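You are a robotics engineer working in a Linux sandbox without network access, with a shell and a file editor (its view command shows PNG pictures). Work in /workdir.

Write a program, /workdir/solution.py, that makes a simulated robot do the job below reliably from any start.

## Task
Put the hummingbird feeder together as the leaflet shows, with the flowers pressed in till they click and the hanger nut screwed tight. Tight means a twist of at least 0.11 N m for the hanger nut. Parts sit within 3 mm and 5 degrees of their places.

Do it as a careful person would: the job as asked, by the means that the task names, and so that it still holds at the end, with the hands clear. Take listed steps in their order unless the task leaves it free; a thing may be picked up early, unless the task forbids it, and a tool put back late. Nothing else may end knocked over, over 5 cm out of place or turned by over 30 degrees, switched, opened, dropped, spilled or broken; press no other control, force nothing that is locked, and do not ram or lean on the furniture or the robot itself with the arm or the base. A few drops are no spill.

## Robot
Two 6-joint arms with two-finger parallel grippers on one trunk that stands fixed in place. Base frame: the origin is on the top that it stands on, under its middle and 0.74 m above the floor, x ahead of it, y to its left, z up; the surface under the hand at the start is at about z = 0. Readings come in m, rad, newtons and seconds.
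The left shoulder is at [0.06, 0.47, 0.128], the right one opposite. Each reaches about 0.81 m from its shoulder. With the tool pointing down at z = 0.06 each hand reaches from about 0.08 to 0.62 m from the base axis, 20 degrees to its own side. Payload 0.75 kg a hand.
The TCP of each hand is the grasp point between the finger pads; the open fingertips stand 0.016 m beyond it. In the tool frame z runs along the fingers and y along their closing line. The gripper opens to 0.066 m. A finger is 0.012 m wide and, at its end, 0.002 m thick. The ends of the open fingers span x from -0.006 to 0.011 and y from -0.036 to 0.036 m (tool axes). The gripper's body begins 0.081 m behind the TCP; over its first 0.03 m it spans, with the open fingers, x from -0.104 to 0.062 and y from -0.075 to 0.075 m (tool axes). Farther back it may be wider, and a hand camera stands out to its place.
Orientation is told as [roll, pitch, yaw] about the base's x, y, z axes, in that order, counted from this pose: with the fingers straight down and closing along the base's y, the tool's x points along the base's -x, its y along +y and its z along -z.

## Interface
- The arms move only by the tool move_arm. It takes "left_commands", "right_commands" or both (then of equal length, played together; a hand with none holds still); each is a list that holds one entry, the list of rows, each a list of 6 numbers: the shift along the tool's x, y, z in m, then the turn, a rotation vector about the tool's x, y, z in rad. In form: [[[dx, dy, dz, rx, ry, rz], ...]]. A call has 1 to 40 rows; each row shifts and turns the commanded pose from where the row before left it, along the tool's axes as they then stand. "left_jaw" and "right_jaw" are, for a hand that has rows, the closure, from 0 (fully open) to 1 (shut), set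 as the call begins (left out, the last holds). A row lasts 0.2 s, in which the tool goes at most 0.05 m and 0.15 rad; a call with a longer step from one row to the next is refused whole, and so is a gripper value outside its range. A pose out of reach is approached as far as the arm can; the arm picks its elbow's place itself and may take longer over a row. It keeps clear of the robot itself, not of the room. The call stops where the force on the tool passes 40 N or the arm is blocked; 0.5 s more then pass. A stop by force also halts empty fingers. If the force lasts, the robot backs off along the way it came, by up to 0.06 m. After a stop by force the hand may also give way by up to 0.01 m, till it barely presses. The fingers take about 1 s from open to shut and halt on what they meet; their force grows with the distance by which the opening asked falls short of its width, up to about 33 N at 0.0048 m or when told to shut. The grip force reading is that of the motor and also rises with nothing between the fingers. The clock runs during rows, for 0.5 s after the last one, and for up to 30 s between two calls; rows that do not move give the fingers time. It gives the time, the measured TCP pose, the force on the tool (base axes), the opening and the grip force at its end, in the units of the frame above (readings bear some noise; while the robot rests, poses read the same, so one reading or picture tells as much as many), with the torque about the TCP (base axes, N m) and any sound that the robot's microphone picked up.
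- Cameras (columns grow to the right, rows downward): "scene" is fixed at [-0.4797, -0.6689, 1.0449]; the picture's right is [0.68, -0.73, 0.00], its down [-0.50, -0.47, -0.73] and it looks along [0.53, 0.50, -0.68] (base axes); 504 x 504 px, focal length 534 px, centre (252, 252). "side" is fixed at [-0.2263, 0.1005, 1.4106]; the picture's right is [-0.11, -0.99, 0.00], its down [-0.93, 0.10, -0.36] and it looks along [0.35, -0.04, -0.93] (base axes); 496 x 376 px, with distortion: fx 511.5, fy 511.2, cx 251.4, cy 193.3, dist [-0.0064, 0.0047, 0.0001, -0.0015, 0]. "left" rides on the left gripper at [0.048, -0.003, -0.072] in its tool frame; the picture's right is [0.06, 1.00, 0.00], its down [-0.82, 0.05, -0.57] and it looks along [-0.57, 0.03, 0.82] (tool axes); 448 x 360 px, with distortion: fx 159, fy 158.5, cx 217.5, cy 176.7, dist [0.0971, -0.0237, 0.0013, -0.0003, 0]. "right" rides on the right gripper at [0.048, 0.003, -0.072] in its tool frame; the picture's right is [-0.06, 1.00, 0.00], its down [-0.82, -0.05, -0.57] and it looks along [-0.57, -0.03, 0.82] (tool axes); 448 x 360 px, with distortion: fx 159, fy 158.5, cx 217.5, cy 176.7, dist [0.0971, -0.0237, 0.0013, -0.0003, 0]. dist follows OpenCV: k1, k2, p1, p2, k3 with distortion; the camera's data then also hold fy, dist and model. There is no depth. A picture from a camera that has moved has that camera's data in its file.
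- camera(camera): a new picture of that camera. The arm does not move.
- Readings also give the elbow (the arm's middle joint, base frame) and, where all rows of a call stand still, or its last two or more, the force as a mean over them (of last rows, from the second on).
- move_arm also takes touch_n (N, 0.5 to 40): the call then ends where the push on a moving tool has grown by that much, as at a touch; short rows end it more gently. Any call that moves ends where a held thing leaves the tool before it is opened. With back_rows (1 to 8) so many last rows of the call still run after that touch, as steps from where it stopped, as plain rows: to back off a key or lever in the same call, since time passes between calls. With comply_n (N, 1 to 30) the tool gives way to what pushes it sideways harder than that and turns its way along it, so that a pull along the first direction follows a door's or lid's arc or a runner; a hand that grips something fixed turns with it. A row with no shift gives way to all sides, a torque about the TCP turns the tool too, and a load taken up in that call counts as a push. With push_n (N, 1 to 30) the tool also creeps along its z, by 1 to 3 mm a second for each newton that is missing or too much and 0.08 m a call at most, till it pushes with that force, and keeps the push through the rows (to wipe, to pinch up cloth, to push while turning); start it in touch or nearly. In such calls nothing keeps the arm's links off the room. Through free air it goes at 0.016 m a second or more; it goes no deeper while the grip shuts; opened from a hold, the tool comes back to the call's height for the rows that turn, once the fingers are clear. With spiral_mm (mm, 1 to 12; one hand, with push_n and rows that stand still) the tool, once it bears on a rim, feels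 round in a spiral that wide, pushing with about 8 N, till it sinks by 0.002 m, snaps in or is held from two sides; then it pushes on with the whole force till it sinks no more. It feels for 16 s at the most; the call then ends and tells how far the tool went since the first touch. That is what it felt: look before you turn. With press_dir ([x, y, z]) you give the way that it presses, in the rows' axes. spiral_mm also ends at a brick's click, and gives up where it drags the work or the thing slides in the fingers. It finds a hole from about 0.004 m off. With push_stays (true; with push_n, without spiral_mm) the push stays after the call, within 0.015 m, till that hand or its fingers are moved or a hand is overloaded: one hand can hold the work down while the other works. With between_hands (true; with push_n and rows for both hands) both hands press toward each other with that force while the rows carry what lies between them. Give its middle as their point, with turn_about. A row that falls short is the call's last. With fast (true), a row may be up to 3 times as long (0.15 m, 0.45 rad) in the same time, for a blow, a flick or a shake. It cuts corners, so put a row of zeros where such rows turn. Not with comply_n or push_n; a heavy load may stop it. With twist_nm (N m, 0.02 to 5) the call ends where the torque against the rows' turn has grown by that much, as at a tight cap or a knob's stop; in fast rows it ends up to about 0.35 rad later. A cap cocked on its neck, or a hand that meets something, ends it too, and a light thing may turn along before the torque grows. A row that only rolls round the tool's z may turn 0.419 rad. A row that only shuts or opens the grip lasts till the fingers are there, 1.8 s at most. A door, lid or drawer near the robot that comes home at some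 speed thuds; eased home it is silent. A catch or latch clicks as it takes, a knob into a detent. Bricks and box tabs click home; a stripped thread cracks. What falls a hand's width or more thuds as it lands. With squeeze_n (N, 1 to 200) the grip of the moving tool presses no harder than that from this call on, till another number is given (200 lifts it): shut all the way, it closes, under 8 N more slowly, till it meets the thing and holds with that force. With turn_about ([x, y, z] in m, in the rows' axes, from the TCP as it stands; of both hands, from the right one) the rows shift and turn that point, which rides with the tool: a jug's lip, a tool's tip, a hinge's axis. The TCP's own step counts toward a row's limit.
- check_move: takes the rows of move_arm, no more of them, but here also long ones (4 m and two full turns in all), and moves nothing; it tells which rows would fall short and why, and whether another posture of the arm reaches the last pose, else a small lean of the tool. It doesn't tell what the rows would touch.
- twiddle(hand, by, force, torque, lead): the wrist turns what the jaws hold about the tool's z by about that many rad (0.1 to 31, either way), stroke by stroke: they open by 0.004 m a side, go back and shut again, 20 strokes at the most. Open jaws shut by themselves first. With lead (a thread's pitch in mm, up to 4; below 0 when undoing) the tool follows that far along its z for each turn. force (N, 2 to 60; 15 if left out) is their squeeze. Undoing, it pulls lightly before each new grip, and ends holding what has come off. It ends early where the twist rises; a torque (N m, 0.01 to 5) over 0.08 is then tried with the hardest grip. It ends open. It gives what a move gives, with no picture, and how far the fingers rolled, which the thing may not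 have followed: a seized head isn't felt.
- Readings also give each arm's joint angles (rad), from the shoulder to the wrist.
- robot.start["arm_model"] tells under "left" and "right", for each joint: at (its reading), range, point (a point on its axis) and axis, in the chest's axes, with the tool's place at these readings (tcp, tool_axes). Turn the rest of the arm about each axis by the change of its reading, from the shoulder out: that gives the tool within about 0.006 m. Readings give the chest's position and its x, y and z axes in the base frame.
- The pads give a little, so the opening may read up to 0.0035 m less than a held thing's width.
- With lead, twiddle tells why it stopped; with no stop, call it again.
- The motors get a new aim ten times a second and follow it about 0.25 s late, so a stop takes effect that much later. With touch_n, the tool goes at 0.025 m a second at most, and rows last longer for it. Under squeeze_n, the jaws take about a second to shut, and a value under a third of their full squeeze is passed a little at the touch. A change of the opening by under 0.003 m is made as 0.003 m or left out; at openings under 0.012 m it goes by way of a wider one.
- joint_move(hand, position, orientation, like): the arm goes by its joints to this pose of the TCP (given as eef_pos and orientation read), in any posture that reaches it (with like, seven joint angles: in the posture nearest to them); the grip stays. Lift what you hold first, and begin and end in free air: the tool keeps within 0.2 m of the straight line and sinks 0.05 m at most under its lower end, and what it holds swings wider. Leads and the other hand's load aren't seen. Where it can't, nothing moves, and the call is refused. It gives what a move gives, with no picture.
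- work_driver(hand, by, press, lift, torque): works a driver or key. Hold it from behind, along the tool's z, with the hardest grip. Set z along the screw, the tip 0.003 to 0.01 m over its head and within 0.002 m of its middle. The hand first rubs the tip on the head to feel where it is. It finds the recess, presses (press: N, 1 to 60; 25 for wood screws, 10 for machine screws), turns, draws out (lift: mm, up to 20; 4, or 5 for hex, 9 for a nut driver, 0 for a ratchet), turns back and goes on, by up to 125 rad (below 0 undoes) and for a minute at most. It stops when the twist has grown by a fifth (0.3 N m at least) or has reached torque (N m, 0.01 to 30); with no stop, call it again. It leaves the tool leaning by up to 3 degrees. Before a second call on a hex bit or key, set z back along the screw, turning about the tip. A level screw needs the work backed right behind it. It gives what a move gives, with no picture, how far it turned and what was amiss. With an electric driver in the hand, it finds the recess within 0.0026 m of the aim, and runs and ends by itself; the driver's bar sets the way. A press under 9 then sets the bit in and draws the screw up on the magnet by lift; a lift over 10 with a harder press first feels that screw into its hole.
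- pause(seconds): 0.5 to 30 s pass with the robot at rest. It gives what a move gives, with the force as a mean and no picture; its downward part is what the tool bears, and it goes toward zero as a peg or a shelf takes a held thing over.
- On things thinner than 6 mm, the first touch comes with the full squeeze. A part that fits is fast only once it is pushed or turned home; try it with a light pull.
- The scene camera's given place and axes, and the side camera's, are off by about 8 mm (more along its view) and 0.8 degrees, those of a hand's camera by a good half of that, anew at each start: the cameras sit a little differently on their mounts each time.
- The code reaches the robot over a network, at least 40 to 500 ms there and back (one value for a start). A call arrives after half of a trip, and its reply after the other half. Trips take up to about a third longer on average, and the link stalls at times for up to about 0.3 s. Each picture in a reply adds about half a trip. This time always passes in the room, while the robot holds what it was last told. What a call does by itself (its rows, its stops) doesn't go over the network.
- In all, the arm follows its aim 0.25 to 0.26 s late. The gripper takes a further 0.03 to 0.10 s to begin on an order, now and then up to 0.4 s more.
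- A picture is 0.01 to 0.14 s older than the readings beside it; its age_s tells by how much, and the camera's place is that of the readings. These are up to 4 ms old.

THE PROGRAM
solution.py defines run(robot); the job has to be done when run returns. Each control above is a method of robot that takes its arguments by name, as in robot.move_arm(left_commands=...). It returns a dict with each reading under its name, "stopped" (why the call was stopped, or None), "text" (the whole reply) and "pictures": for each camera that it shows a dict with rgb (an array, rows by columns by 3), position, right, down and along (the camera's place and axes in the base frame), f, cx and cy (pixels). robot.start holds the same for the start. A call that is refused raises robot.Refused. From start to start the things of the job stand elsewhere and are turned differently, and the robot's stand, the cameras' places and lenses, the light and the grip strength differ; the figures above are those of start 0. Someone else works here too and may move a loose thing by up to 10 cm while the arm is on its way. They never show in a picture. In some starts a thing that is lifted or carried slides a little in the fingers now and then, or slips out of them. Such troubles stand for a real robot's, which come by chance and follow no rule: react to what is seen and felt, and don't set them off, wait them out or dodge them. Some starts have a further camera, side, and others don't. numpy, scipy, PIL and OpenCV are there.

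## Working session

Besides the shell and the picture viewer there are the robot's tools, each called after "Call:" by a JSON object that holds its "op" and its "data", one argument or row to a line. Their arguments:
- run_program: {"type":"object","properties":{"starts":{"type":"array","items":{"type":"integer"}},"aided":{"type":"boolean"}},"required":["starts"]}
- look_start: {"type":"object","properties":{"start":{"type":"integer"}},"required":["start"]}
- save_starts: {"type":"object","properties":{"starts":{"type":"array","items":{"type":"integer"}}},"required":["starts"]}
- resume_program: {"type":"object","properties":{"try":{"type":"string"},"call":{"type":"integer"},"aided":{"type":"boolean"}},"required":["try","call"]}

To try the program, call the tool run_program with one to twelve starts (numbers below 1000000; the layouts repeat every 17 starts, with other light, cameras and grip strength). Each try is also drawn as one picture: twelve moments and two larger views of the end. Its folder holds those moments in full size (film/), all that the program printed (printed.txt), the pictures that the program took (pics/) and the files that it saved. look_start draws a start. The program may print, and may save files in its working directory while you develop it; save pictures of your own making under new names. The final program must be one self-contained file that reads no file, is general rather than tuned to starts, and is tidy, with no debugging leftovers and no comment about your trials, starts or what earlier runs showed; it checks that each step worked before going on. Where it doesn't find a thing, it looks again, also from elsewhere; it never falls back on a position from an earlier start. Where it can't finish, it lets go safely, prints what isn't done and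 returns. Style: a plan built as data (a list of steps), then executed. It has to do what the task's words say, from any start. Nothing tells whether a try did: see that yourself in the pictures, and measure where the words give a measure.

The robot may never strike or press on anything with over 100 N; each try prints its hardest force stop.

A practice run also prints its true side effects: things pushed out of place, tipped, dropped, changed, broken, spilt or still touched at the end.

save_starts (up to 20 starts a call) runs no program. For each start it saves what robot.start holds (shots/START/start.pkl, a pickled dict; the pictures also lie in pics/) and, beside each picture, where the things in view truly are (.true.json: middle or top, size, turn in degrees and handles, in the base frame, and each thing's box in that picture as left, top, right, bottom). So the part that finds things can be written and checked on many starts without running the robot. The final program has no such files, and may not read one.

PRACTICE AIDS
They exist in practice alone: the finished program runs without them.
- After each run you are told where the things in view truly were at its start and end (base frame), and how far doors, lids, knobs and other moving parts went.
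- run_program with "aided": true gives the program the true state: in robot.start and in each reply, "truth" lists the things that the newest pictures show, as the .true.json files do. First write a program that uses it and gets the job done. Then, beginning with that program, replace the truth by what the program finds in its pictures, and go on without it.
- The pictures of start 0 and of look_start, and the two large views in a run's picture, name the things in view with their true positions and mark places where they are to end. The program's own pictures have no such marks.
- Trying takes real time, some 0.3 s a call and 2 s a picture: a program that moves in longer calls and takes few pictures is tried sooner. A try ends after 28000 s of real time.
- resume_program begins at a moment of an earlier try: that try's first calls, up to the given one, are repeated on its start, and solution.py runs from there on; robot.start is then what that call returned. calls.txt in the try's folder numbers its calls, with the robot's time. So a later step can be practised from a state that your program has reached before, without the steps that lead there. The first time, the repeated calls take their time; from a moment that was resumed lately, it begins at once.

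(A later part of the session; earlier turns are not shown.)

```bash
cd /workdir/dev; cat src/50_* src/60_*
```

```text
# ---------------------------------------------------------------- what is where

PART_KINDS = ['basin', 'cover', 'shade', 'stopper', 'moat', 'tube', 'nut'] + ['flower'] * 5
PAD = np.array([0.004, 0, 0.011])
STATES = 2 * 24 + 6 * len(PART_KINDS)
JOINT_PLAY = 0.0008


class Rig:
    """An arm as it truly stands: offsets and play of its joints, and how its camera and its base are seated."""

    def __init__(self, hand, start, first):
        self.hand, self.index = hand, np.arange(first, first + 24)
        self.shoulder = np.round(np.add(start['arm_model'][hand]['point'][1], start['chest position']), 3)
        self.offset, self.play, self.seat, self.base = np.zeros(6), np.zeros(6), pose(), pose(self.shoulder)
        self.lens = Lens(start['pictures'][hand])
        self.q, self.opening = read_joints(start, hand), start[hand + '_grip_width']
        self.mounts = []
        self.note_mount(read_tool(start, hand), told_pose(start['pictures'][hand]))

    def note_mount(self, tool, camera):
        self.mounts.append(inv(tool) @ camera)
        mounts = np.array(self.mounts)
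        self.mount = pose(np.median(pos(mounts), 0), Rotation.from_matrix(rot(mounts)).mean().as_matrix())

    def read(self, tool):
        self.q = solve_joints(self.shoulder, tool, self.q)

    def chain(self, q):
        points, axes, T = linkage(np.zeros(3), q + self.offset)
        return apply(self.base, points), axes @ rot(self.base).T, self.base @ T

    def joints_for(self, T, like=None):
        """The joint readings at which the tool truly has these poses."""
        return solve_joints(np.zeros(3), inv(self.base) @ T, None if like is None else like + self.offset) - self.offset

    def world(self):
        return self.chain(self.q + self.play)[2]

    def eye(self):
        return self.seat @ self.mount

    def camera(self):
        return self.world() @ self.eye()

    def jacobian(self, camera=False):
        points, axes, T = self.chain(self.q + self.play)
        J, joints = np.zeros((6, STATES)), twists(axes, points)
        J[:, self.index] = np.c_[joints, joints, nudges(T, pos(T @ self.seat)) * camera, nudges(pose(), pos(self.base))]
        return J

    def correct(self, x):
        self.offset, self.play = self.offset + x[:6], self.play + x[6:12]
        self.seat, self.base = nudged(self.seat, x[12:18]), nudged(self.base, x[18:])


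class Thing:
    """A part. Its pose is relative to its holder: the table (None), a Rig, or the Thing that it is fitted to."""

    def __init__(self, kind, first):
        self.kind, self.shape, self.index = kind, SHAPES[kind], np.arange(first, first + 6)
        self.holder = self.local = self.match = None
        self.sightings = self.misses = 0
        self.done, self.guesses = False, []

    @property
    def known(self):
        return self.local is not None

    @property
    def sure(self):
        return self.known and not self.misses

    def frame(self):
        return pose() if self.holder is None else self.holder.world()

    def world(self):
        return self.frame() @ self.local

    def rides(self, other):
        return self.holder is other or isinstance(self.holder, Thing) and self.holder.rides(other)

    def with_riders(self, world):
        return [thing for thing in world.known() if thing is self or thing.rides(self)]

    def place(self):
        return apply(self.world(), self.shape.middle)

    def floor(self):
        return apply(self.world(), self.shape.hull)[:, 2].min()

    def jacobian(self):
        J = np.zeros((6, STATES)) if self.holder is None else self.holder.jacobian()
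        J[:, self.index] = nudges(self.frame(), pos(self.world()))
        return J

    def correct(self, x):
        if self.known:
            self.local = nudged(self.local, x)

    def slack(self):
        """Covariance of a small move that may have happened unseen."""
        if self.holder is None:
            return table_spread(self.shape, rot(self.local), 3 * MM, 0.12)
        if isinstance(self.holder, Rig):
            return pivoted(spread([2 * MM, 1 * MM, 2 * MM], [0.03, 0.08, 0.03]), pos(self.local) - PAD)
        return spread([0.4 * MM, 0.4 * MM, 2 * MM], [0.01, 0.01, 0.1])


def table_spread(shape, R, shift, spin):
    """Covariance for a part that rests on the table."""
    level = R[2, 2] > 0.98
    lean = 0.001 if level and shape.radius > 0.02 else 0.015 if level else 0.04
    return spread([shift, shift, 0.15 * MM if level else 0.6 * MM], [lean, lean, spin])


class World:
    """A Kalman filter over both arms' errors and all parts' poses."""

    def __init__(self, start):
        self.rigs = {hand: Rig(hand, start, 24 * k) for k, hand in enumerate(HANDS)}
        self.things = [Thing(kind, 48 + 6 * k) for k, kind in enumerate(PART_KINDS)]
        self.fixtures = {}
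        rig = np.r_[[0.025, 0.015, 0.015, 0.065, 0.04, 0.04], [JOINT_PLAY] * 6, [0.0045] * 3, [0.008] * 3,
                    [0.009, 0.004, 0.003], [0.006] * 3]
        self.P = np.diag(np.r_[rig, rig, np.zeros(STATES - 48)] ** 2)

    def all_of(self, kind):
        return [thing for thing in self.things if thing.kind == kind]

    def __getitem__(self, kind):
        return self.all_of(kind)[0]

    def known(self):
        return [thing for thing in self.things if thing.known]

    def reset(self, index, covariance):
        self.P[index], self.P[:, index] = 0, 0
        self.P[np.ix_(index, index)] = covariance

    def loosen(self, thing, covariance):
        self.P[np.ix_(thing.index, thing.index)] += covariance

    def put(self, thing, holder, T, covariance):
        """Gives a part a new holder and a new pose in the base frame."""
        thing.holder, thing.misses, thing.guesses = holder, 0, []
        thing.local = inv(thing.frame()) @ T
        self.reset(thing.index, covariance)

    def lose(self, thing, guesses):
        """Takes a part for lost under where it was; guesses are holders and poses on them where it may have landed."""
        T = thing.shape.resting(thing.place(), np.eye(3))
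        self.put(thing, None, T, table_spread(thing.shape, rot(T), 0.004, 0.1))
        thing.misses, thing.guesses = 1, guesses

    def relative(self, rig, thing):
        """A part's pose in a hand camera's frame, and how it changes with the filter's states."""
        camera, T = rig.camera(), thing.world()
        J = thing.jacobian() - rig.jacobian(camera=True)
        return inv(camera) @ T, np.r_[rot(camera).T @ (J[:3] + np.cross(J[3:].T, pos(T)).T), rot(camera).T @ J[3:]]

    def surprise(self, J, match):
        """How unlikely a match is by the filter's lights, as a squared number of deviations."""
        S = J @ self.P @ J.T + match.blur()
        x = S @ np.linalg.solve(match.H @ S + np.eye(6), match.g)
        return x @ np.linalg.solve(S, x) + (x - match.x) @ match.H @ (x - match.x)

    def update(self, J, H, g, blur):
        PJ = self.P @ J.T
        mix = np.linalg.inv(H @ (J @ PJ + blur) + np.eye(6))
        x = PJ @ mix @ g
        self.P -= PJ @ mix @ H @ PJ.T
        self.P = (self.P + self.P.T) / 2
        for item in list(self.rigs.values()) + self.things:
            item.correct(x[item.index])

    def in_front(self, rig, but=None):
        """The other parts, as seen from a hand's camera."""
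        back = inv(rig.camera())
        return [(thing.shape, back @ thing.world()) for thing in self.things if thing.sure and thing is not but]

    def observe(self, rig, data):
        """Takes in a hand camera's picture: follows the known parts, then looks for the others."""
        rig.read(told_pose(data) @ inv(rig.mount))
        rig.play = np.zeros(6)
        self.reset(rig.index[6:12], np.eye(6) * JOINT_PLAY ** 2)
        picture = Picture(data['rgb'], rig.lens, rig.camera())
        for thing in self.things:
            thing.match = None
        for thing in sorted(self.known(), key=lambda t: (t.misses, -min(t.sightings, 3))):
            self.follow(rig, picture, thing)
        self.discover(rig, picture)
        return picture

    def follow(self, rig, picture, thing):
        guess, J = self.relative(rig, thing)
        centre = apply(guess, thing.shape.middle)
        far = np.linalg.norm(centre)
        if centre[2] < 0.35 * far - thing.shape.size or far > 0.33 + 7 * thing.shape.radius:
            return
        own, others = J[:, thing.index], self.in_front(rig, thing)
        prior = J @ self.P @ J.T + own @ thing.slack() @ own.T
        match = Match(picture, thing.shape, guess, prior, others).fit()
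        if thing.shape.five and match.support > 0.4 and match.spin_support < 0.5 and abs(axis_of(thing.world())[2]) > 0.9:
            spin = match.spin()
            better = Match(picture, thing.shape, guess @ pose(R=turn(2, spin)), prior, others).fit()
            if better.spin_support > max(match.spin_support + 0.2, 0.5):
                match, thing.local = better, thing.local @ pose(R=turn(2, spin))
                self.loosen(thing, spread(0, [0, 0, 0.2], rot(thing.local)))
        if match.support < 0.55:
            thing.misses += match.view > 0.6 and match.count > 14
            return
        if match.view < 0.25 and match.count < 40:
            return
        if self.surprise(J, match) > 20:
            unmoved = Match(picture, thing.shape, match.guess, J @ self.P @ J.T + match.blur(), others).fit()
            if match.support > unmoved.support + 0.12:
                self.loosen(thing, 4 * thing.slack())
            else:
                match = unmoved
        self.accept(rig, thing, match, J)

    def accept(self, rig, thing, match, J):
        doubt = max(1, self.surprise(J, match) / 8)
        self.update(J, match.H / doubt, match.g / doubt, match.blur() * doubt)
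        thing.match, thing.misses = match, 0
        thing.sightings += 1

    def identify(self, rig, picture, shape, place, floor, others):
        """Tries the ways in which a part can lie on a level floor about a place; gives the best match."""
        camera = rig.camera()
        axes, matches = np.kron(np.eye(2), rot(camera).T), []

        def attempt(R, about, shift, spin):
            prior = axes @ table_spread(shape, R, shift, spin) @ axes.T + spread(1.5 * MM, 0.015)
            match = Match(picture, shape, inv(camera) @ shape.resting(about, R, floor), prior + self.doubt(rig, place), others).fit()
            match.merit = match.judged() * (1 if rest is shape.rests[0] else 0.92)
            matches.append(match)
            return match

        for rest in shape.rests:
            if abs(rest[2, 2]) < 0.98:
                for angle in np.arange(8) * np.pi / 4:
                    attempt(turn(2, angle) @ rest, place, 0.3 * shape.radius, 0.3)
                continue
            first = attempt(rest, place, 0.3 * shape.radius, 0.05)
            if shape.five and first.support > 0.25:
                T = camera @ first.pose
                attempt(turn(2, azimuth(T[:3, 0]) - azimuth(rest[:, 0])) @ rest @ turn(2, first.spin()),
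                        apply(T, shape.middle), 0.1 * shape.radius, 0.1).merit *= 1.1
            if max(match.merit for match in matches) > 0.8:
                break
        return max(matches, key=lambda match: match.merit)

    def doubt(self, rig, place):
        """Covariance that the arm's errors give to the table under a place, in the camera's frame."""
        camera, J = rig.camera(), rig.jacobian(camera=True)
        J = np.r_[J[:3] + np.cross(J[3:].T, place).T, J[3:]] * np.array([0, 0, 1, 1, 1, 0])[:, None]
        J = np.kron(np.eye(2), rot(camera).T) @ J
        return J @ self.P @ J.T

    def adopt(self, rig, thing, match):
        """Takes a match for a part that lies loose, whatever was known of it before."""
        T = rig.camera() @ match.guess
        self.put(thing, None, T, table_spread(thing.shape, rot(T), 0.1, 0.5))
        thing.sightings = 0
        self.accept(rig, thing, match, self.relative(rig, thing)[1])

    def recheck(self, rig, picture, thing):
        """Judges anew from close by how a loose part lies."""
        match = self.identify(rig, picture, thing.shape, thing.place(), thing.floor(), self.in_front(rig, thing))
        if match.merit < 0.55 or thing.holder is not None:
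            return
        if thing.match is None or (angle_between(axis_of(match.pose), axis_of(thing.match.pose)) > 0.2
                                   and match.merit > thing.match.judged()):
            self.adopt(rig, thing, match)

    def try_guesses(self, rig, picture, thing):
        """Looks for a lost part at the places on the feeder where it may have landed."""
        camera, others, found = rig.camera(), self.in_front(rig, thing), []
        for holder, local in thing.guesses:
            prior = spread([2 * MM, 2 * MM, 3 * MM], [0.08, 0.08, 0.3], rot(camera).T)
            match = Match(picture, thing.shape, inv(camera) @ holder.world() @ local, prior, others).fit()
            if thing.shape.five and match.support > 0.3:
                match = Match(picture, thing.shape, match.pose @ pose(R=turn(2, match.spin())), prior, others).fit()
            found.append((match.judged(), holder, match))
        merit, holder, match = max(found, key=lambda item: item[0])
        if merit > 0.55:
            self.put(thing, holder, camera @ match.guess, spread([2 * MM, 2 * MM, 4 * MM], [0.1, 0.1, 0.3]))
            self.accept(rig, thing, match, self.relative(rig, thing)[1])

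    def discover(self, rig, picture):
        """Looks for parts that are unknown or were missed among the patches of colour that nothing explains."""
        for thing in self.things:
            if not thing.sure and thing.guesses:
                self.try_guesses(rig, picture, thing)
        for kind in dict.fromkeys(thing.kind for thing in self.things if not thing.sure and thing.holder is None):
            shape = SHAPES[kind]
            for place, floor in self.patches(rig, picture, shape):
                wanted = [thing for thing in self.all_of(kind) if not thing.sure and thing.holder is None]
                if not wanted or any(np.linalg.norm(t.place() - place) < 0.7 * shape.radius for t in self.all_of(kind) if t.sure):
                    continue
                match = self.identify(rig, picture, shape, place, floor, self.in_front(rig))
                if match.merit < 0.55:
                    continue
                self.adopt(rig, min(wanted, key=lambda t: np.linalg.norm(t.place() - place) if t.known else 0.04), match)

    def floors(self, shape):
        """The levels on which a part may lie, from the top down, each with a test of whether a place is over it."""
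        cover = self['cover']
        if cover.known and shape.radius < 0.025 and cover.holder is self['basin']:
            centre = apply(cover.world(), UP * PLATE)
            yield centre[2], lambda place: np.linalg.norm((place - centre)[:2]) < cover.shape.radius
        yield 0.0, on_table

    def patches(self, rig, picture, shape):
        """Places and floors under unexplained patches of a shape's colour and of about its size."""
        camera, lens = rig.camera(), rig.lens
        mask = ((picture.maps[shape.colour] > 0.4) & (picture.blocked == 0)).astype(np.uint8)
        for other, at in self.in_front(rig):
            if other.colour == shape.colour or {other.colour, shape.colour} in ({WHITE, CLEAR}, {YELLOW, BRASS}):
                blank(mask, lens, apply(at, other.hull[other.hull[:, 2] < 0.1]))
            if other.height > 0.1:
                blank(mask, lens, apply(at, np.concatenate([5 * MM * COMPASS + UP * z for z in np.arange(0.02, 0.21, 0.02)])))
        for name, fixture in self.fixtures.items():
            if name == 'leaflet' or shape.colour in (WHITE, CLEAR):
                blank(mask, lens, apply(inv(camera), fixture.outline()))
        mask = cv2.morphologyEx(cv2.morphologyEx(mask, cv2.MORPH_CLOSE, disc(3)), cv2.MORPH_OPEN, disc(3))
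        _, labels, stats, centres = cv2.connectedComponentsWithStats(mask)
        places = []
        for label in 1 + np.argsort(-stats[1:, 4])[:25]:
            area, level = stats[label, 4], min(shape.middle[2], 0.02) if shape.five else shape.middle[2]
            for floor, over in self.floors(shape):
                place = at_height(camera, lens.rays(centres[label]), floor + level)
                if over(place):
                    break
            if area < 25 or not over(place) or np.linalg.norm(place - pos(camera)) > 0.35 + 6 * shape.radius:
                continue
            hull = apply(inv(camera), shape.hull[shape.hull[:, 2] < 0.1] + place - UP * level)
            share = area / cv2.contourArea(cv2.convexHull(np.float32(lens.project(hull))))
            if 0.25 < share < 1.8 and picture.toned(shape.colour, labels == label):
                places.append((place, floor))
        return places[:7]


def blank(mask, lens, points):
    """Clears what the hull of some points in the camera's frame covers of a mask."""
    points = points[points[:, 2] > 0.2 * np.linalg.norm(points, axis=1)]
    if len(points) > 2:
        hull = cv2.convexHull(np.int32(np.round(lens.project(points))))
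        cv2.fillConvexPoly(mask, hull, 0)
        cv2.polylines(mask, [hull], True, 0, 3)


# ---------------------------------------------------------------- free space

TIP_Z, FULL_OPENING = 0.016, 0.066
FAR = 0.06
PARKED = np.array([-0.25, -0.75, 1.9, 0.0, 1.5, 0.0])


def block(xs, ys, zs, radius):
    return np.array([(*at, radius) for at in product(xs, ys, zs)]) * MM


BODY = np.concatenate([
    block([-17, 17], np.linspace(-60, 60, 7), [-98], 19), block([44], [-14, 14], [-88, -108], 19),
    block([-45, -68, -88], [-8, 8], [-110, -125], 19), block([0], [0], [-130, -160, -195], 40)])


def finger_balls(opening):
    """Balls (x, y, z, radius) in the tool's frame that fill the wedge-shaped fingers."""
    balls = []
    for z in (14.5, 10, 5, -1, -8, -16, -25, -36, -48, -61, -73):
        back = 16 - z
        r = 1 + 0.17 * back
        balls += [(x, side * (opening / 2 / MM + r), z, r) for side in (-1, 1)
                  for x in np.linspace(-4 - 0.2 * back + r, 10.5 + 0.26 * back - r, 3)]
    return np.array(balls) * MM


def link_balls(points):
    """Balls along the upper arm and the forearm, in the base frame."""
    share = np.linspace(0, 1, 9)[:, None]
    shoulder, elbow, wrist = (points[..., k:k + 1, :] for k in (1, 2, 3))
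    return np.concatenate([shoulder + share * (elbow - shoulder), elbow + share * (wrist - elbow)], -2), np.repeat([0.06, 0.04], 9)


def filling(shape):
    """Small balls that fill a part."""
    step = 0.011
    X = np.array(list(product(*[np.arange(-7, 8) * step] * 2, np.arange(0.004, shape.height, step))))
    X = np.r_[X[shape.distance(X) < 0.004], shape.hull[::2]]
    return np.c_[X, np.maximum(-shape.distance(X), 0) - np.maximum(shape.distance(X), 0)]


class Fixture:
    """A box or a wedge that stands on the table and is to be left alone; its front leans back by the given angle."""

    def __init__(self, T, depth, width, height, lean=0.0):
        self.T, self.half, self.lean = T, np.array([depth, width, height]) / 2, lean

    def distance(self, P):
        X = apply(inv(self.T), P)
        out = np.abs(X - self.half * UP) - self.half
        front = X[..., 2] * np.sin(self.lean) - (X[..., 0] + self.half[0]) * np.cos(self.lean)
        return np.maximum(np.linalg.norm(np.maximum(out, 0), axis=-1) + np.minimum(out.max(-1), 0), front)

    def outline(self):
        X = np.array(list(product(*[np.linspace(-1, 1, 5)] * 2, [0, 1, 2]))) * self.half
        return apply(self.T, np.c_[np.maximum(X[:, 0], X[:, 2] * np.tan(self.lean) - self.half[0]), X[:, 1:]])


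class Space:
    """What one arm has to keep clear of."""

    def __init__(self, world, rig, without=(), parked=False):
        self.rig, self.fixtures = rig, list(world.fixtures.values())
        self.bases = [r.shoulder for r in world.rigs.values()]
        self.things = [(t.shape, t.world()) for t in world.known() if not t.rides(rig) and t not in without]
        other = next(r for r in world.rigs.values() if r is not rig)
        points, _, T = other.chain(PARKED * mirror(other.hand) if parked else other.q)
        hand = np.r_[BODY, finger_balls(other.opening)]
        links, radii = link_balls(points)
        self.other = np.c_[np.r_[links, apply(T, hand[:, :3])], np.r_[radii, hand[:, 3]] + 0.012]

    def gap(self, P, table=True):
        """Distance of points from the nearest obstacle, up to FAR; the table and the cover's plate may be left out."""
        flat = P.reshape(-1, 3)
        gap = np.minimum(flat[:, 2] if table else 1.0, np.minimum(0.76 - flat[:, 0], FAR + 0.06))
        for centre, radius, top in [(np.zeros(3), 0.06, 0.2)] + [(base, 0.105, 0.03) for base in self.bases]:
            gap = np.minimum(gap, np.maximum(np.hypot(*(flat - centre).T[:2]) - radius, flat[:, 2] - top))
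        for fixture in self.fixtures:
            gap = np.minimum(gap, fixture.distance(flat))
        for shape, T in self.things:
            near = np.nonzero(((flat - apply(T, shape.middle)) ** 2).sum(1) < (shape.size + GRID_REACH) ** 2)[0]
            X = apply(inv(T), flat[near])
            over_plate = (X[:, 2] > PLATE - 0.002) & (shape is SHAPES['cover'] and T[2, 2] > 0 and not table)
            gap[near] = np.minimum(gap[near], np.where(over_plate, COLLAR.distance(X), shape.distance(X)))
        low, high = self.other[:, :3].min(0) - 0.13, self.other[:, :3].max(0) + 0.13
        near = np.nonzero(((flat > low) & (flat < high)).all(1))[0]
        if len(near):
            gap[near] = np.minimum(gap[near], (cdist(flat[near], self.other[:, :3]) - self.other[:, 3]).min(1))
        return gap.reshape(P.shape[:-1])

    def room(self, T, balls, table=True):
        """The least gap around some balls that ride on these poses."""
        return np.minimum((self.gap(apply(T, balls[:, :3]), table) - balls[:, 3]).min(-1), FAR)

    def arm_room(self, q):
        """The least gap around the arm and the gripper's body, the arm's own upper part included."""
        points, _, T = self.rig.chain(q)
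        links, radii = link_balls(points)
        own = np.linalg.norm(apply(T, np.r_[BODY[::3, :3], [[0, 0, 0]]])[..., None, :] - links[..., None, :7, :], axis=-1) - 0.075
        return np.minimum.reduce([self.room(T, BODY), (self.gap(links[..., 6:, :]) - radii[6:]).min(-1), own.min((-1, -2))])

    def clearance(self, q, balls):
        """The least gap at these joint angles; balls are the fingers and the load."""
        return np.minimum(self.arm_room(q), self.room(self.rig.chain(q)[2], balls))


def in_range(q, margin=0.0):
    return ((q > JOINT_LOW + margin) & (q < JOINT_HIGH - margin)).all(-1)


def between(a, b, step):
    return np.linspace(a, b, int(np.abs((b - a) * JOINT_LEVERS).sum() / step) + 2)


def find_route(space, start, goal, balls):
    """Joint angles to pass through from start to goal: a shortest path whose legs are checked only when tried."""
    ends = np.array([start, goal])
    margin = min(0.022, space.clearance(ends, balls).min() - 0.002)
    rng = np.random.default_rng(0)
    for scatter, count in ((0, 0), (0.25, 60), (0.7, 250)):
        tools = space.rig.chain(between(start, goal, 0.25))[2]
        raised = [space.rig.joints_for(shifted(tools, UP * lift - np.r_[(pos(tools[0]) - space.rig.shoulder)[:2], 0] * back))
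                  for lift in (0.04, 0.09, 0.16, 0.24) for back in (0, 0.25)]
        nodes = np.concatenate(raised)
        nodes[:, [3, 5]] = np.tile(between(start, goal, 0.25)[:, [3, 5]], (len(raised), 1))
        nodes = np.r_[nodes, nodes[rng.integers(len(nodes), size=count)] + rng.normal(0, scatter, (count, 6))]
        nodes = nodes[in_range(nodes)]
        nodes = np.r_[ends, nodes[space.clearance(nodes, balls) > 0.028]] if len(nodes) else ends
        cost, checked = cdist(nodes * JOINT_LEVERS, nodes * JOINT_LEVERS) + 0.03, set()
        for _ in range(250):
            length, before = dijkstra(cost, indices=1, return_predecessors=True)
            if np.isinf(length[0]):
                break
            path = [0]
            while path[-1] != 1:
                path.append(before[path[-1]])
            for a, b in zip(path, path[1:]):
                if (a, b) not in checked:
                    leg = between(nodes[a], nodes[b], 0.02)
                    from_ends = cdist(leg * JOINT_LEVERS, ends * JOINT_LEVERS).min(1)
                    if (space.clearance(leg, balls) < np.minimum(margin + 0.12 * from_ends, 0.024)).any():
                        cost[a, b] = cost[b, a] = np.inf
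                        break
                    checked.add((a, b))
            else:
                return nodes[path]
    return None
```

```bash
cd /workdir/dev; cat src/75_* src/80_*
```

```text
# ---------------------------------------------------------------- looking round

# Poses of the right hand (x, y, z in m; yaw, pitch, roll in degrees), mirrored for the left.
SURVEY = [(0.30, -0.10, 0.27, 25, 0, 0), (0.24, -0.13, 0.26, 150, 10, 15), (0.17, -0.27, 0.24, 185, 5, -10),
          (0.27, -0.43, 0.24, 95, 20, 25), (0.40, -0.40, 0.25, 15, 0, -20), (0.42, -0.27, 0.27, -60, 25, 20),
          (0.30, -0.22, 0.25, -95, 30, 0), (0.33, -0.24, 0.25, 40, -10, 20)]
CELL = 0.003
RACK, LEAFLET, LEAFLET_LEAN = (0.056, 0.226, 0.022), (0.193, 0.42, 0.265), 23 * DEG


def survey_joints(rig):
    side = 1 if rig.hand == 'right' else -1
    x, y, z, yaw, pitch, roll = np.array(SURVEY).T
    R = turn(2, side * yaw * DEG) @ turn(0, side * roll * DEG) @ tool_axes(0, pitch * DEG)
    return solve_joints(rig.shoulder, pose(np.c_[x, side * y, z], R))


def level_grid(low, high, step, z=0.0):
    return np.stack(np.meshgrid(*(np.arange(a, b, step) for a, b in zip(low, high)), [z], indexing='ij'), -1)[:, :, 0]


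def top_view(world, views, z):
    """The points of a level plane, and how pale they look on the whole where no part stands."""
    P = level_grid(TABLE_LOW, TABLE_HIGH, CELL, z)
    total, weights = np.zeros((2,) + P.shape[:2])
    for camera, picture in views:
        C = apply(inv(camera), P)
        uv = picture.lens.project(C)
        weight = picture.free(uv) / (C * C).sum(-1)
        total, weights = total + weight * sample(np.float32(ramp(picture.pale, 0, 0.2)), uv), weights + weight
    for place, radius in [(t.place(), t.shape.radius + 0.006) for t in world.known()] + [(np.zeros(3), 0.07)]:
        total[np.linalg.norm((P - place)[..., :2], axis=-1) < radius] = 0
    return P, np.float32(total / (weights + 1e-9))


def best_patch(P, pale, size, yaws, open_behind=False):
    """The pose at which a pale rectangle stands out best from what is round it, and how well it does."""
    offsets, found = level_grid([-0.252] * 2, [0.2535] * 2, CELL), []
    for yaw in yaws:
        X = offsets @ turn(2, yaw)
        beyond = np.abs(X[..., :2]) - np.array(size[:2]) / 2
        out = beyond.max(-1)
        inside, ring = out < 0, (out > 0.004) & (out < 0.022) & ~(open_behind & (X[..., 0] > 0))
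        sides, ends = ring & (beyond[..., 1] < 0), ring & (beyond[..., 0] < 0)
        score = cv2.filter2D(pale, -1, np.float32(inside / inside.sum() - 0.75 * sides / sides.sum() - 0.25 * ends / ends.sum()))
        found.append((score.max(), pose(P.reshape(-1, 3)[score.argmax()] * [1, 1, 0], turn(2, yaw))))
    return max(found, key=lambda item: item[0])


def find_fixtures(world, views):
    """Finds the leaflet by its foot and the rack by its top."""
    score, T = best_patch(*top_view(world, views, 0.0), (0.03, LEAFLET[1]), np.arange(-40, 41, 1.5) * DEG, open_behind=True)
    if score > 0.15:
        world.fixtures['leaflet'] = Fixture(T @ pose([LEAFLET[0] / 2 - 0.015, 0, 0]), *LEAFLET, LEAFLET_LEAN)
    P, pale = top_view(world, views, RACK[2])
    for fixture in world.fixtures.values():
        pale[fixture.distance(P) < 0.03] = 0
    score, T = best_patch(P, pale, RACK, np.arange(-90, 90, 2) * DEG)
    if score > 0.15:
        world.fixtures['rack'] = Fixture(T, *RACK)
# ---------------------------------------------------------------- choosing grasps

SPINS, LEANS = np.arange(30) * 12 * DEG, np.arange(-30, 30) * 6 * DEG
STAND_OFF, LIFT = 0.045, 0.045
ROD_TOP, THREAD = SHAPES['basin'].height, 0.018
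EASY = 2.45


@dataclass
class Fit:
    """How a part is gripped and fitted, in m along its axis: the height of the grip, of its seat and of its bore's
    mouth, and how deep it plugs into the part below. Leans are those of the hand from that axis, in degrees."""
    grip: float
    width: float
    seat: float = 0.0
    mouth: float = 0.0
    plug: float = 0.0
    leans: tuple = (-56, 48)


FITS = {
    'basin': Fit(0.188, 0.005),
    'cover': Fit(0.023, 0.056, seat=0.0199, mouth=0.0073, plug=0.0073, leans=(-50, 50)),
    'flower': Fit(0.0215, 0.0255, seat=0.0009, plug=0.012, leans=(-120, 120)),
    'tube': Fit(0.062, 0.05, seat=0.0329, plug=0.014),
    'stopper': Fit(0.012, 0.054, seat=0.1106, plug=0.0075),
    'shade': Fit(0.033, 0.0273, seat=0.1126, mouth=0.015, leans=(-50, 50)),
    'moat': Fit(0.012, 0.0435, seat=0.1537),
    'nut': Fit(0.009, 0.0277, seat=0.1758, leans=(-1, 1)),
}


def tilt_of(T):
    return angle_between(axis_of(T), UP)


def squared(thing):
    """A loose part's pose, as upright or upside down as it is meant, or else with its y level."""
    T, tilt = thing.world(), tilt_of(thing.world())
    if np.sin(tilt) > 0.4:
        return pose(pos(T), turn(2, azimuth(axis_of(T))) @ turn(1, tilt))
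    return pose(pos(T), swing(axis_of(T), UP * np.sign(np.cos(tilt))) @ rot(T))


def gripping(kind, frames):
    """The tool's poses, by frame of the part and by lean from its axis; the fingertips stay off what it lies on."""
    R = rot(frames)[:, None] @ tool_axes(0, LEANS)
    tools = pose(apply(frames, UP * FITS[kind].grip)[:, None] - R @ PAD, R)
    lowest = apply(tools, np.array([[-0.002, 0, TIP_Z], [0.010, 0, TIP_Z]]))[..., 2].min(-1)
    floor = apply(frames, SHAPES[kind].hull)[..., 2].min(-1)
    return shifted(tools, UP * np.maximum(floor[:, None] + 0.0015 - lowest, 0)[..., None])


def spun(T):
    return T @ pose(R=turn(2, SPINS))


def backed(T, by=STAND_OFF):
    return T @ pose(-UP * by)


def opening_for(kind, play=0.022):
    return min(FITS[kind].width + play, FULL_OPENING)


def rate(space, tools, heights, opening, usable=True):
    """How good tool poses are to come down to from these heights and to back out of: up to 3, or -inf if they won't do."""
    pitch = np.arctan2(tools[..., 2, 0], -tools[..., 2, 2])
    usable = usable & (np.abs(tools[..., 2, 1]) < 0.15) & (pitch > -58 * DEG) & (pitch < 56 * DEG)
    merit = np.full(usable.shape, -np.inf)
    T = tools[usable]
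    path = np.stack([backed(T), T] + [shifted(T, UP * height) for height in heights], 1)
    q = space.rig.joints_for(path)
    reached = in_range(q, 0.03).all(1) & (np.abs(np.diff(q, axis=1)) < 1.2).all((1, 2))
    usable[usable], q, path = reached, q[reached], path[reached]
    if len(q):
        body, fingers = space.arm_room(q).min(1), space.room(path, finger_balls(opening), table=False).min(1)
        ease = ramp(np.minimum(q - JOINT_LOW, JOINT_HIGH - q).min(1), 0, [0.3, 0.3, 0.4, 0.2, 0.5, 0.2]).prod(-1)
        merit[usable] = np.where((body > 0.005) & (fingers > 0.003),
                                 ramp(body, 0, 0.02) ** 0.5 + ramp(fingers, 0, 0.012) ** 0.5 + ease ** 0.5, -np.inf)
    return merit


@dataclass
class Seat:
    """Poses in which a part may be let go, and how far above them it starts to come down."""
    frames: np.ndarray
    rise: float
    final: bool = True

    def rate(self, space, kind, tools, usable=True):
        heights = np.linspace(0, self.rise, 2 + int(self.rise / 0.035))[1:]
        return rate(space, tools, heights, opening_for(kind, 0.012), usable)

    def merits(self, world, rig, thing):
        """The merits of putting a part here, by the spin and the lean of its grasp; the cover keeps its turn to the basin."""
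        low, high = np.array(FITS[thing.kind].leans) * DEG
        merit = self.rate(Space(world, rig, [thing], parked=True), thing.kind, gripping(thing.kind, self.frames),
                          (LEANS > low) & (LEANS < high) | (not self.final))
        period = len(SPINS) // 5 if thing.kind == 'cover' and self.final else 1
        return np.tile(merit.reshape(-1, period, len(LEANS)).max(0), (len(SPINS) // period, 1))


@dataclass
class Shift:
    """A move of the whole feeder, hung from its rod: a shift over the table and a turn."""
    by: np.ndarray
    spin: float
    rise = 0.02

    def motions(self, centre, shares):
        return pose(centre + shares * self.by, turn(2, shares[:, 0] * self.spin)) @ pose(-centre)

    def merits(self, world, rig, basin):
        motions = self.motions(basin.place(), np.linspace(0, 1, 7)[:, None])
        tools = motions[:, None, None] @ gripping('basin', spun(squared(basin)))
        smooth = (np.abs(np.diff(rig.joints_for(tools), axis=0)) < 0.9).all((0, -1))
        space = Space(world, rig, basin.with_riders(world), parked=True)
        room = space.room(motions @ basin.world(), filling(basin.shape), table=False)
        free = room.min() > min(room[0] - 0.002, 0.015)
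        return rate(space, tools, [self.rise], opening_for('basin'), smooth & free).min(0)


def pick_merits(world, rig, thing, frame):
    """The tool's poses for taking a part that lies in this frame, by spin and lean, and their merits."""
    tools = gripping(thing.kind, spun(frame))
    return tools, rate(Space(world, rig, [thing], parked=True), tools, [LIFT], opening_for(thing.kind))


def best_pick(world, thing, seat):
    """The merit, the hand and the tool's pose that take a part to a seat in one go, if any; near at hand is better."""
    best = (-np.inf, None, None)
    for hand, rig in world.rigs.items():
        tools, picks = pick_merits(world, rig, thing, squared(thing))
        if np.isfinite(picks).any():
            way = np.linalg.norm((rig.joints_for(backed(tools)) - rig.q) * JOINT_LEVERS, axis=-1)
            merit = picks + seat.merits(world, rig, thing) - 0.5 * np.sqrt(way)
            if merit.max() > best[0]:
                best = merit.max(), hand, tools[np.unravel_index(merit.argmax(), merit.shape)]
    return best


def free_spots(world, thing, count=10):
    """Roomy places on the table, well apart from each other."""
    P = level_grid([0.1, -0.42], [0.52, 0.43], 0.02, 0.012).reshape(-1, 3)
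    space = Space(world, world.rigs['left'], [thing], parked=True)
    room = np.minimum.reduce([space.gap(P + thing.shape.radius * side, table=False) for side in COMPASS])
    spots = []
    for k in np.argsort(-np.minimum(room, 0.05) + 0.05 * np.linalg.norm(P - [0.25, 0, 0], axis=1)):
        if room[k] > 0.018 and all(np.linalg.norm(P[k] - spot) > 0.07 for spot in spots):
            spots.append(P[k])
    return spots[:count]


def best_stopover(world, thing, seat):
    """The first of the fewest seats on the table by way of which a part gets turned upright and into the right hand."""
    shape, rigs = thing.shape, world.rigs.values()
    ways = [(np.eye(3), np.eye(3))]
    if tilt_of(thing.world()) > 25 * DEG:
        rest = turn(1, 60 * DEG if shape.five else np.pi / 2)
        ways += [(turn(2, spin) @ turn(1, 84 * DEG if shape.five else np.pi / 2), turn(2, spin) @ rest) for spin in SPINS[::5]]
    stops = [(Seat(spun(shape.resting(spot, put)), LIFT, final=False), shape.resting(spot, rest))
             for spot in free_spots(world, thing) for put, rest in ways]
    picks = np.array([[pick_merits(world, rig, thing, frame)[1].max(0) for rig in rigs] for frame in [squared(thing)] + [s[1] for s in stops]])
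    puts = np.array([[end.merits(world, rig, thing).max(0) for rig in rigs] for end in [seat] + [s[0] for s in stops]])
    hop = (picks[:, None] + puts).max((2, 3)) - 8
    onward = hop[1:, 0]
    for _ in range(2):
        onward = np.maximum(onward, (hop[1:, 1:] + onward).max(1, initial=-np.inf))
    total = hop[0, 1:] + onward
    if not np.isfinite(total).any():
        raise Setback(f'no grasp takes the {thing.kind} to its place')
    return stops[total.argmax()][0]


def seat_of(world, kind):
    """Where a part goes on the feeder."""
    if kind == 'flower':
        cover = world['cover'].world()
        holes = [cover @ pose(np.r_[hole * MM, FITS[kind].seat]) for hole in fivefold(48)]
        taken = [pos(flower.world()) for flower in world.all_of(kind) if flower.holder is world['cover']]
        return Seat(np.concatenate([spun(T) for T in holes if all(np.linalg.norm(pos(T) - p) > 0.02 for p in taken)]), 0.027)
    height = ROD_TOP - 0.002 if kind == 'nut' else FITS[kind].seat
    return Seat(spun(world['basin'].world() @ pose(UP * height, turn(2, -FIFTH / 4))), ROD_TOP + 0.012 - height)


def rims(kind):
    """The heights over its seat at which a part can catch on its way down: the rod's tip and shoulder, and the last rim."""
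    fit = FITS[kind]
    on_rod = [ROD_TOP - fit.mouth - fit.seat - less for less in (0, THREAD)] if kind not in ('flower', 'tube') else []
    return on_rod + [fit.plug] * (fit.plug > 0)


def seated(thing, within=0.004):
    """Whether a part is seen to be down in its seat."""
    if not (thing.sure and isinstance(thing.holder, Thing)):
        return False
    return abs(pos(thing.local)[2] - FITS[thing.kind].seat) < within and tilt_of(thing.local) < 6 * DEG


def view_joints(space, point, far):
    """Free joint angles from which a hand's camera sees a point, at about a distance, over its fingers."""
    rig = space.rig
    R = np.concatenate([tool_axes(SPINS[::2], pitch * DEG) for pitch in (-20, 5, 30)])
    q = rig.joints_for(pose(point - R @ apply(rig.eye(), unit(np.array([0, -0.35, 1])) * far), R))
    q = q[in_range(q, 0.08)]
    return q[space.clearance(q, finger_balls(FULL_OPENING)) > 0.025]


def best_shift(world, thing):
    """A move of the feeder that makes a part's seat easy to reach, if it isn't so already."""
    basin, at = world['basin'], world['basin'].local
    handicap = {rig: np.clip(2.5 - pick_merits(world, rig, thing, squared(thing))[1].max(), 0, 0.7 * (thing.kind != 'nut'))
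                for rig in world.rigs.values()}

    def ease(shift):
        basin.local = shift.motions(pos(at), np.ones((1, 1)))[0] @ at
        merit = max(seat_of(world, thing.kind).merits(world, rig, thing).max() - less for rig, less in handicap.items())
        basin.local = at
        return merit

    now = ease(Shift(np.zeros(3), 0))
    if now > EASY or (np.isfinite(now) and thing.kind not in ('flower', 'nut')):
        return None
    shifts = [Shift(np.zeros(3), spin * DEG) for spin in (72, -72, 105, -105, 40, -40) if thing.kind == 'flower']
    shifts += [Shift(far * heading(way), 0) for far in (0.025, 0.045, 0.07, 0.1, 0.14) for way in np.arange(2, 11) * 30 * DEG]
    best = max(now + 0.2, 0), None
    for shift in shifts:
        merit = ease(shift)
        if merit > best[0] and best_pick(world, basin, shift)[0] > 3.3:
            best = merit, shift
            if merit > EASY:
                break
    return best[1]
```

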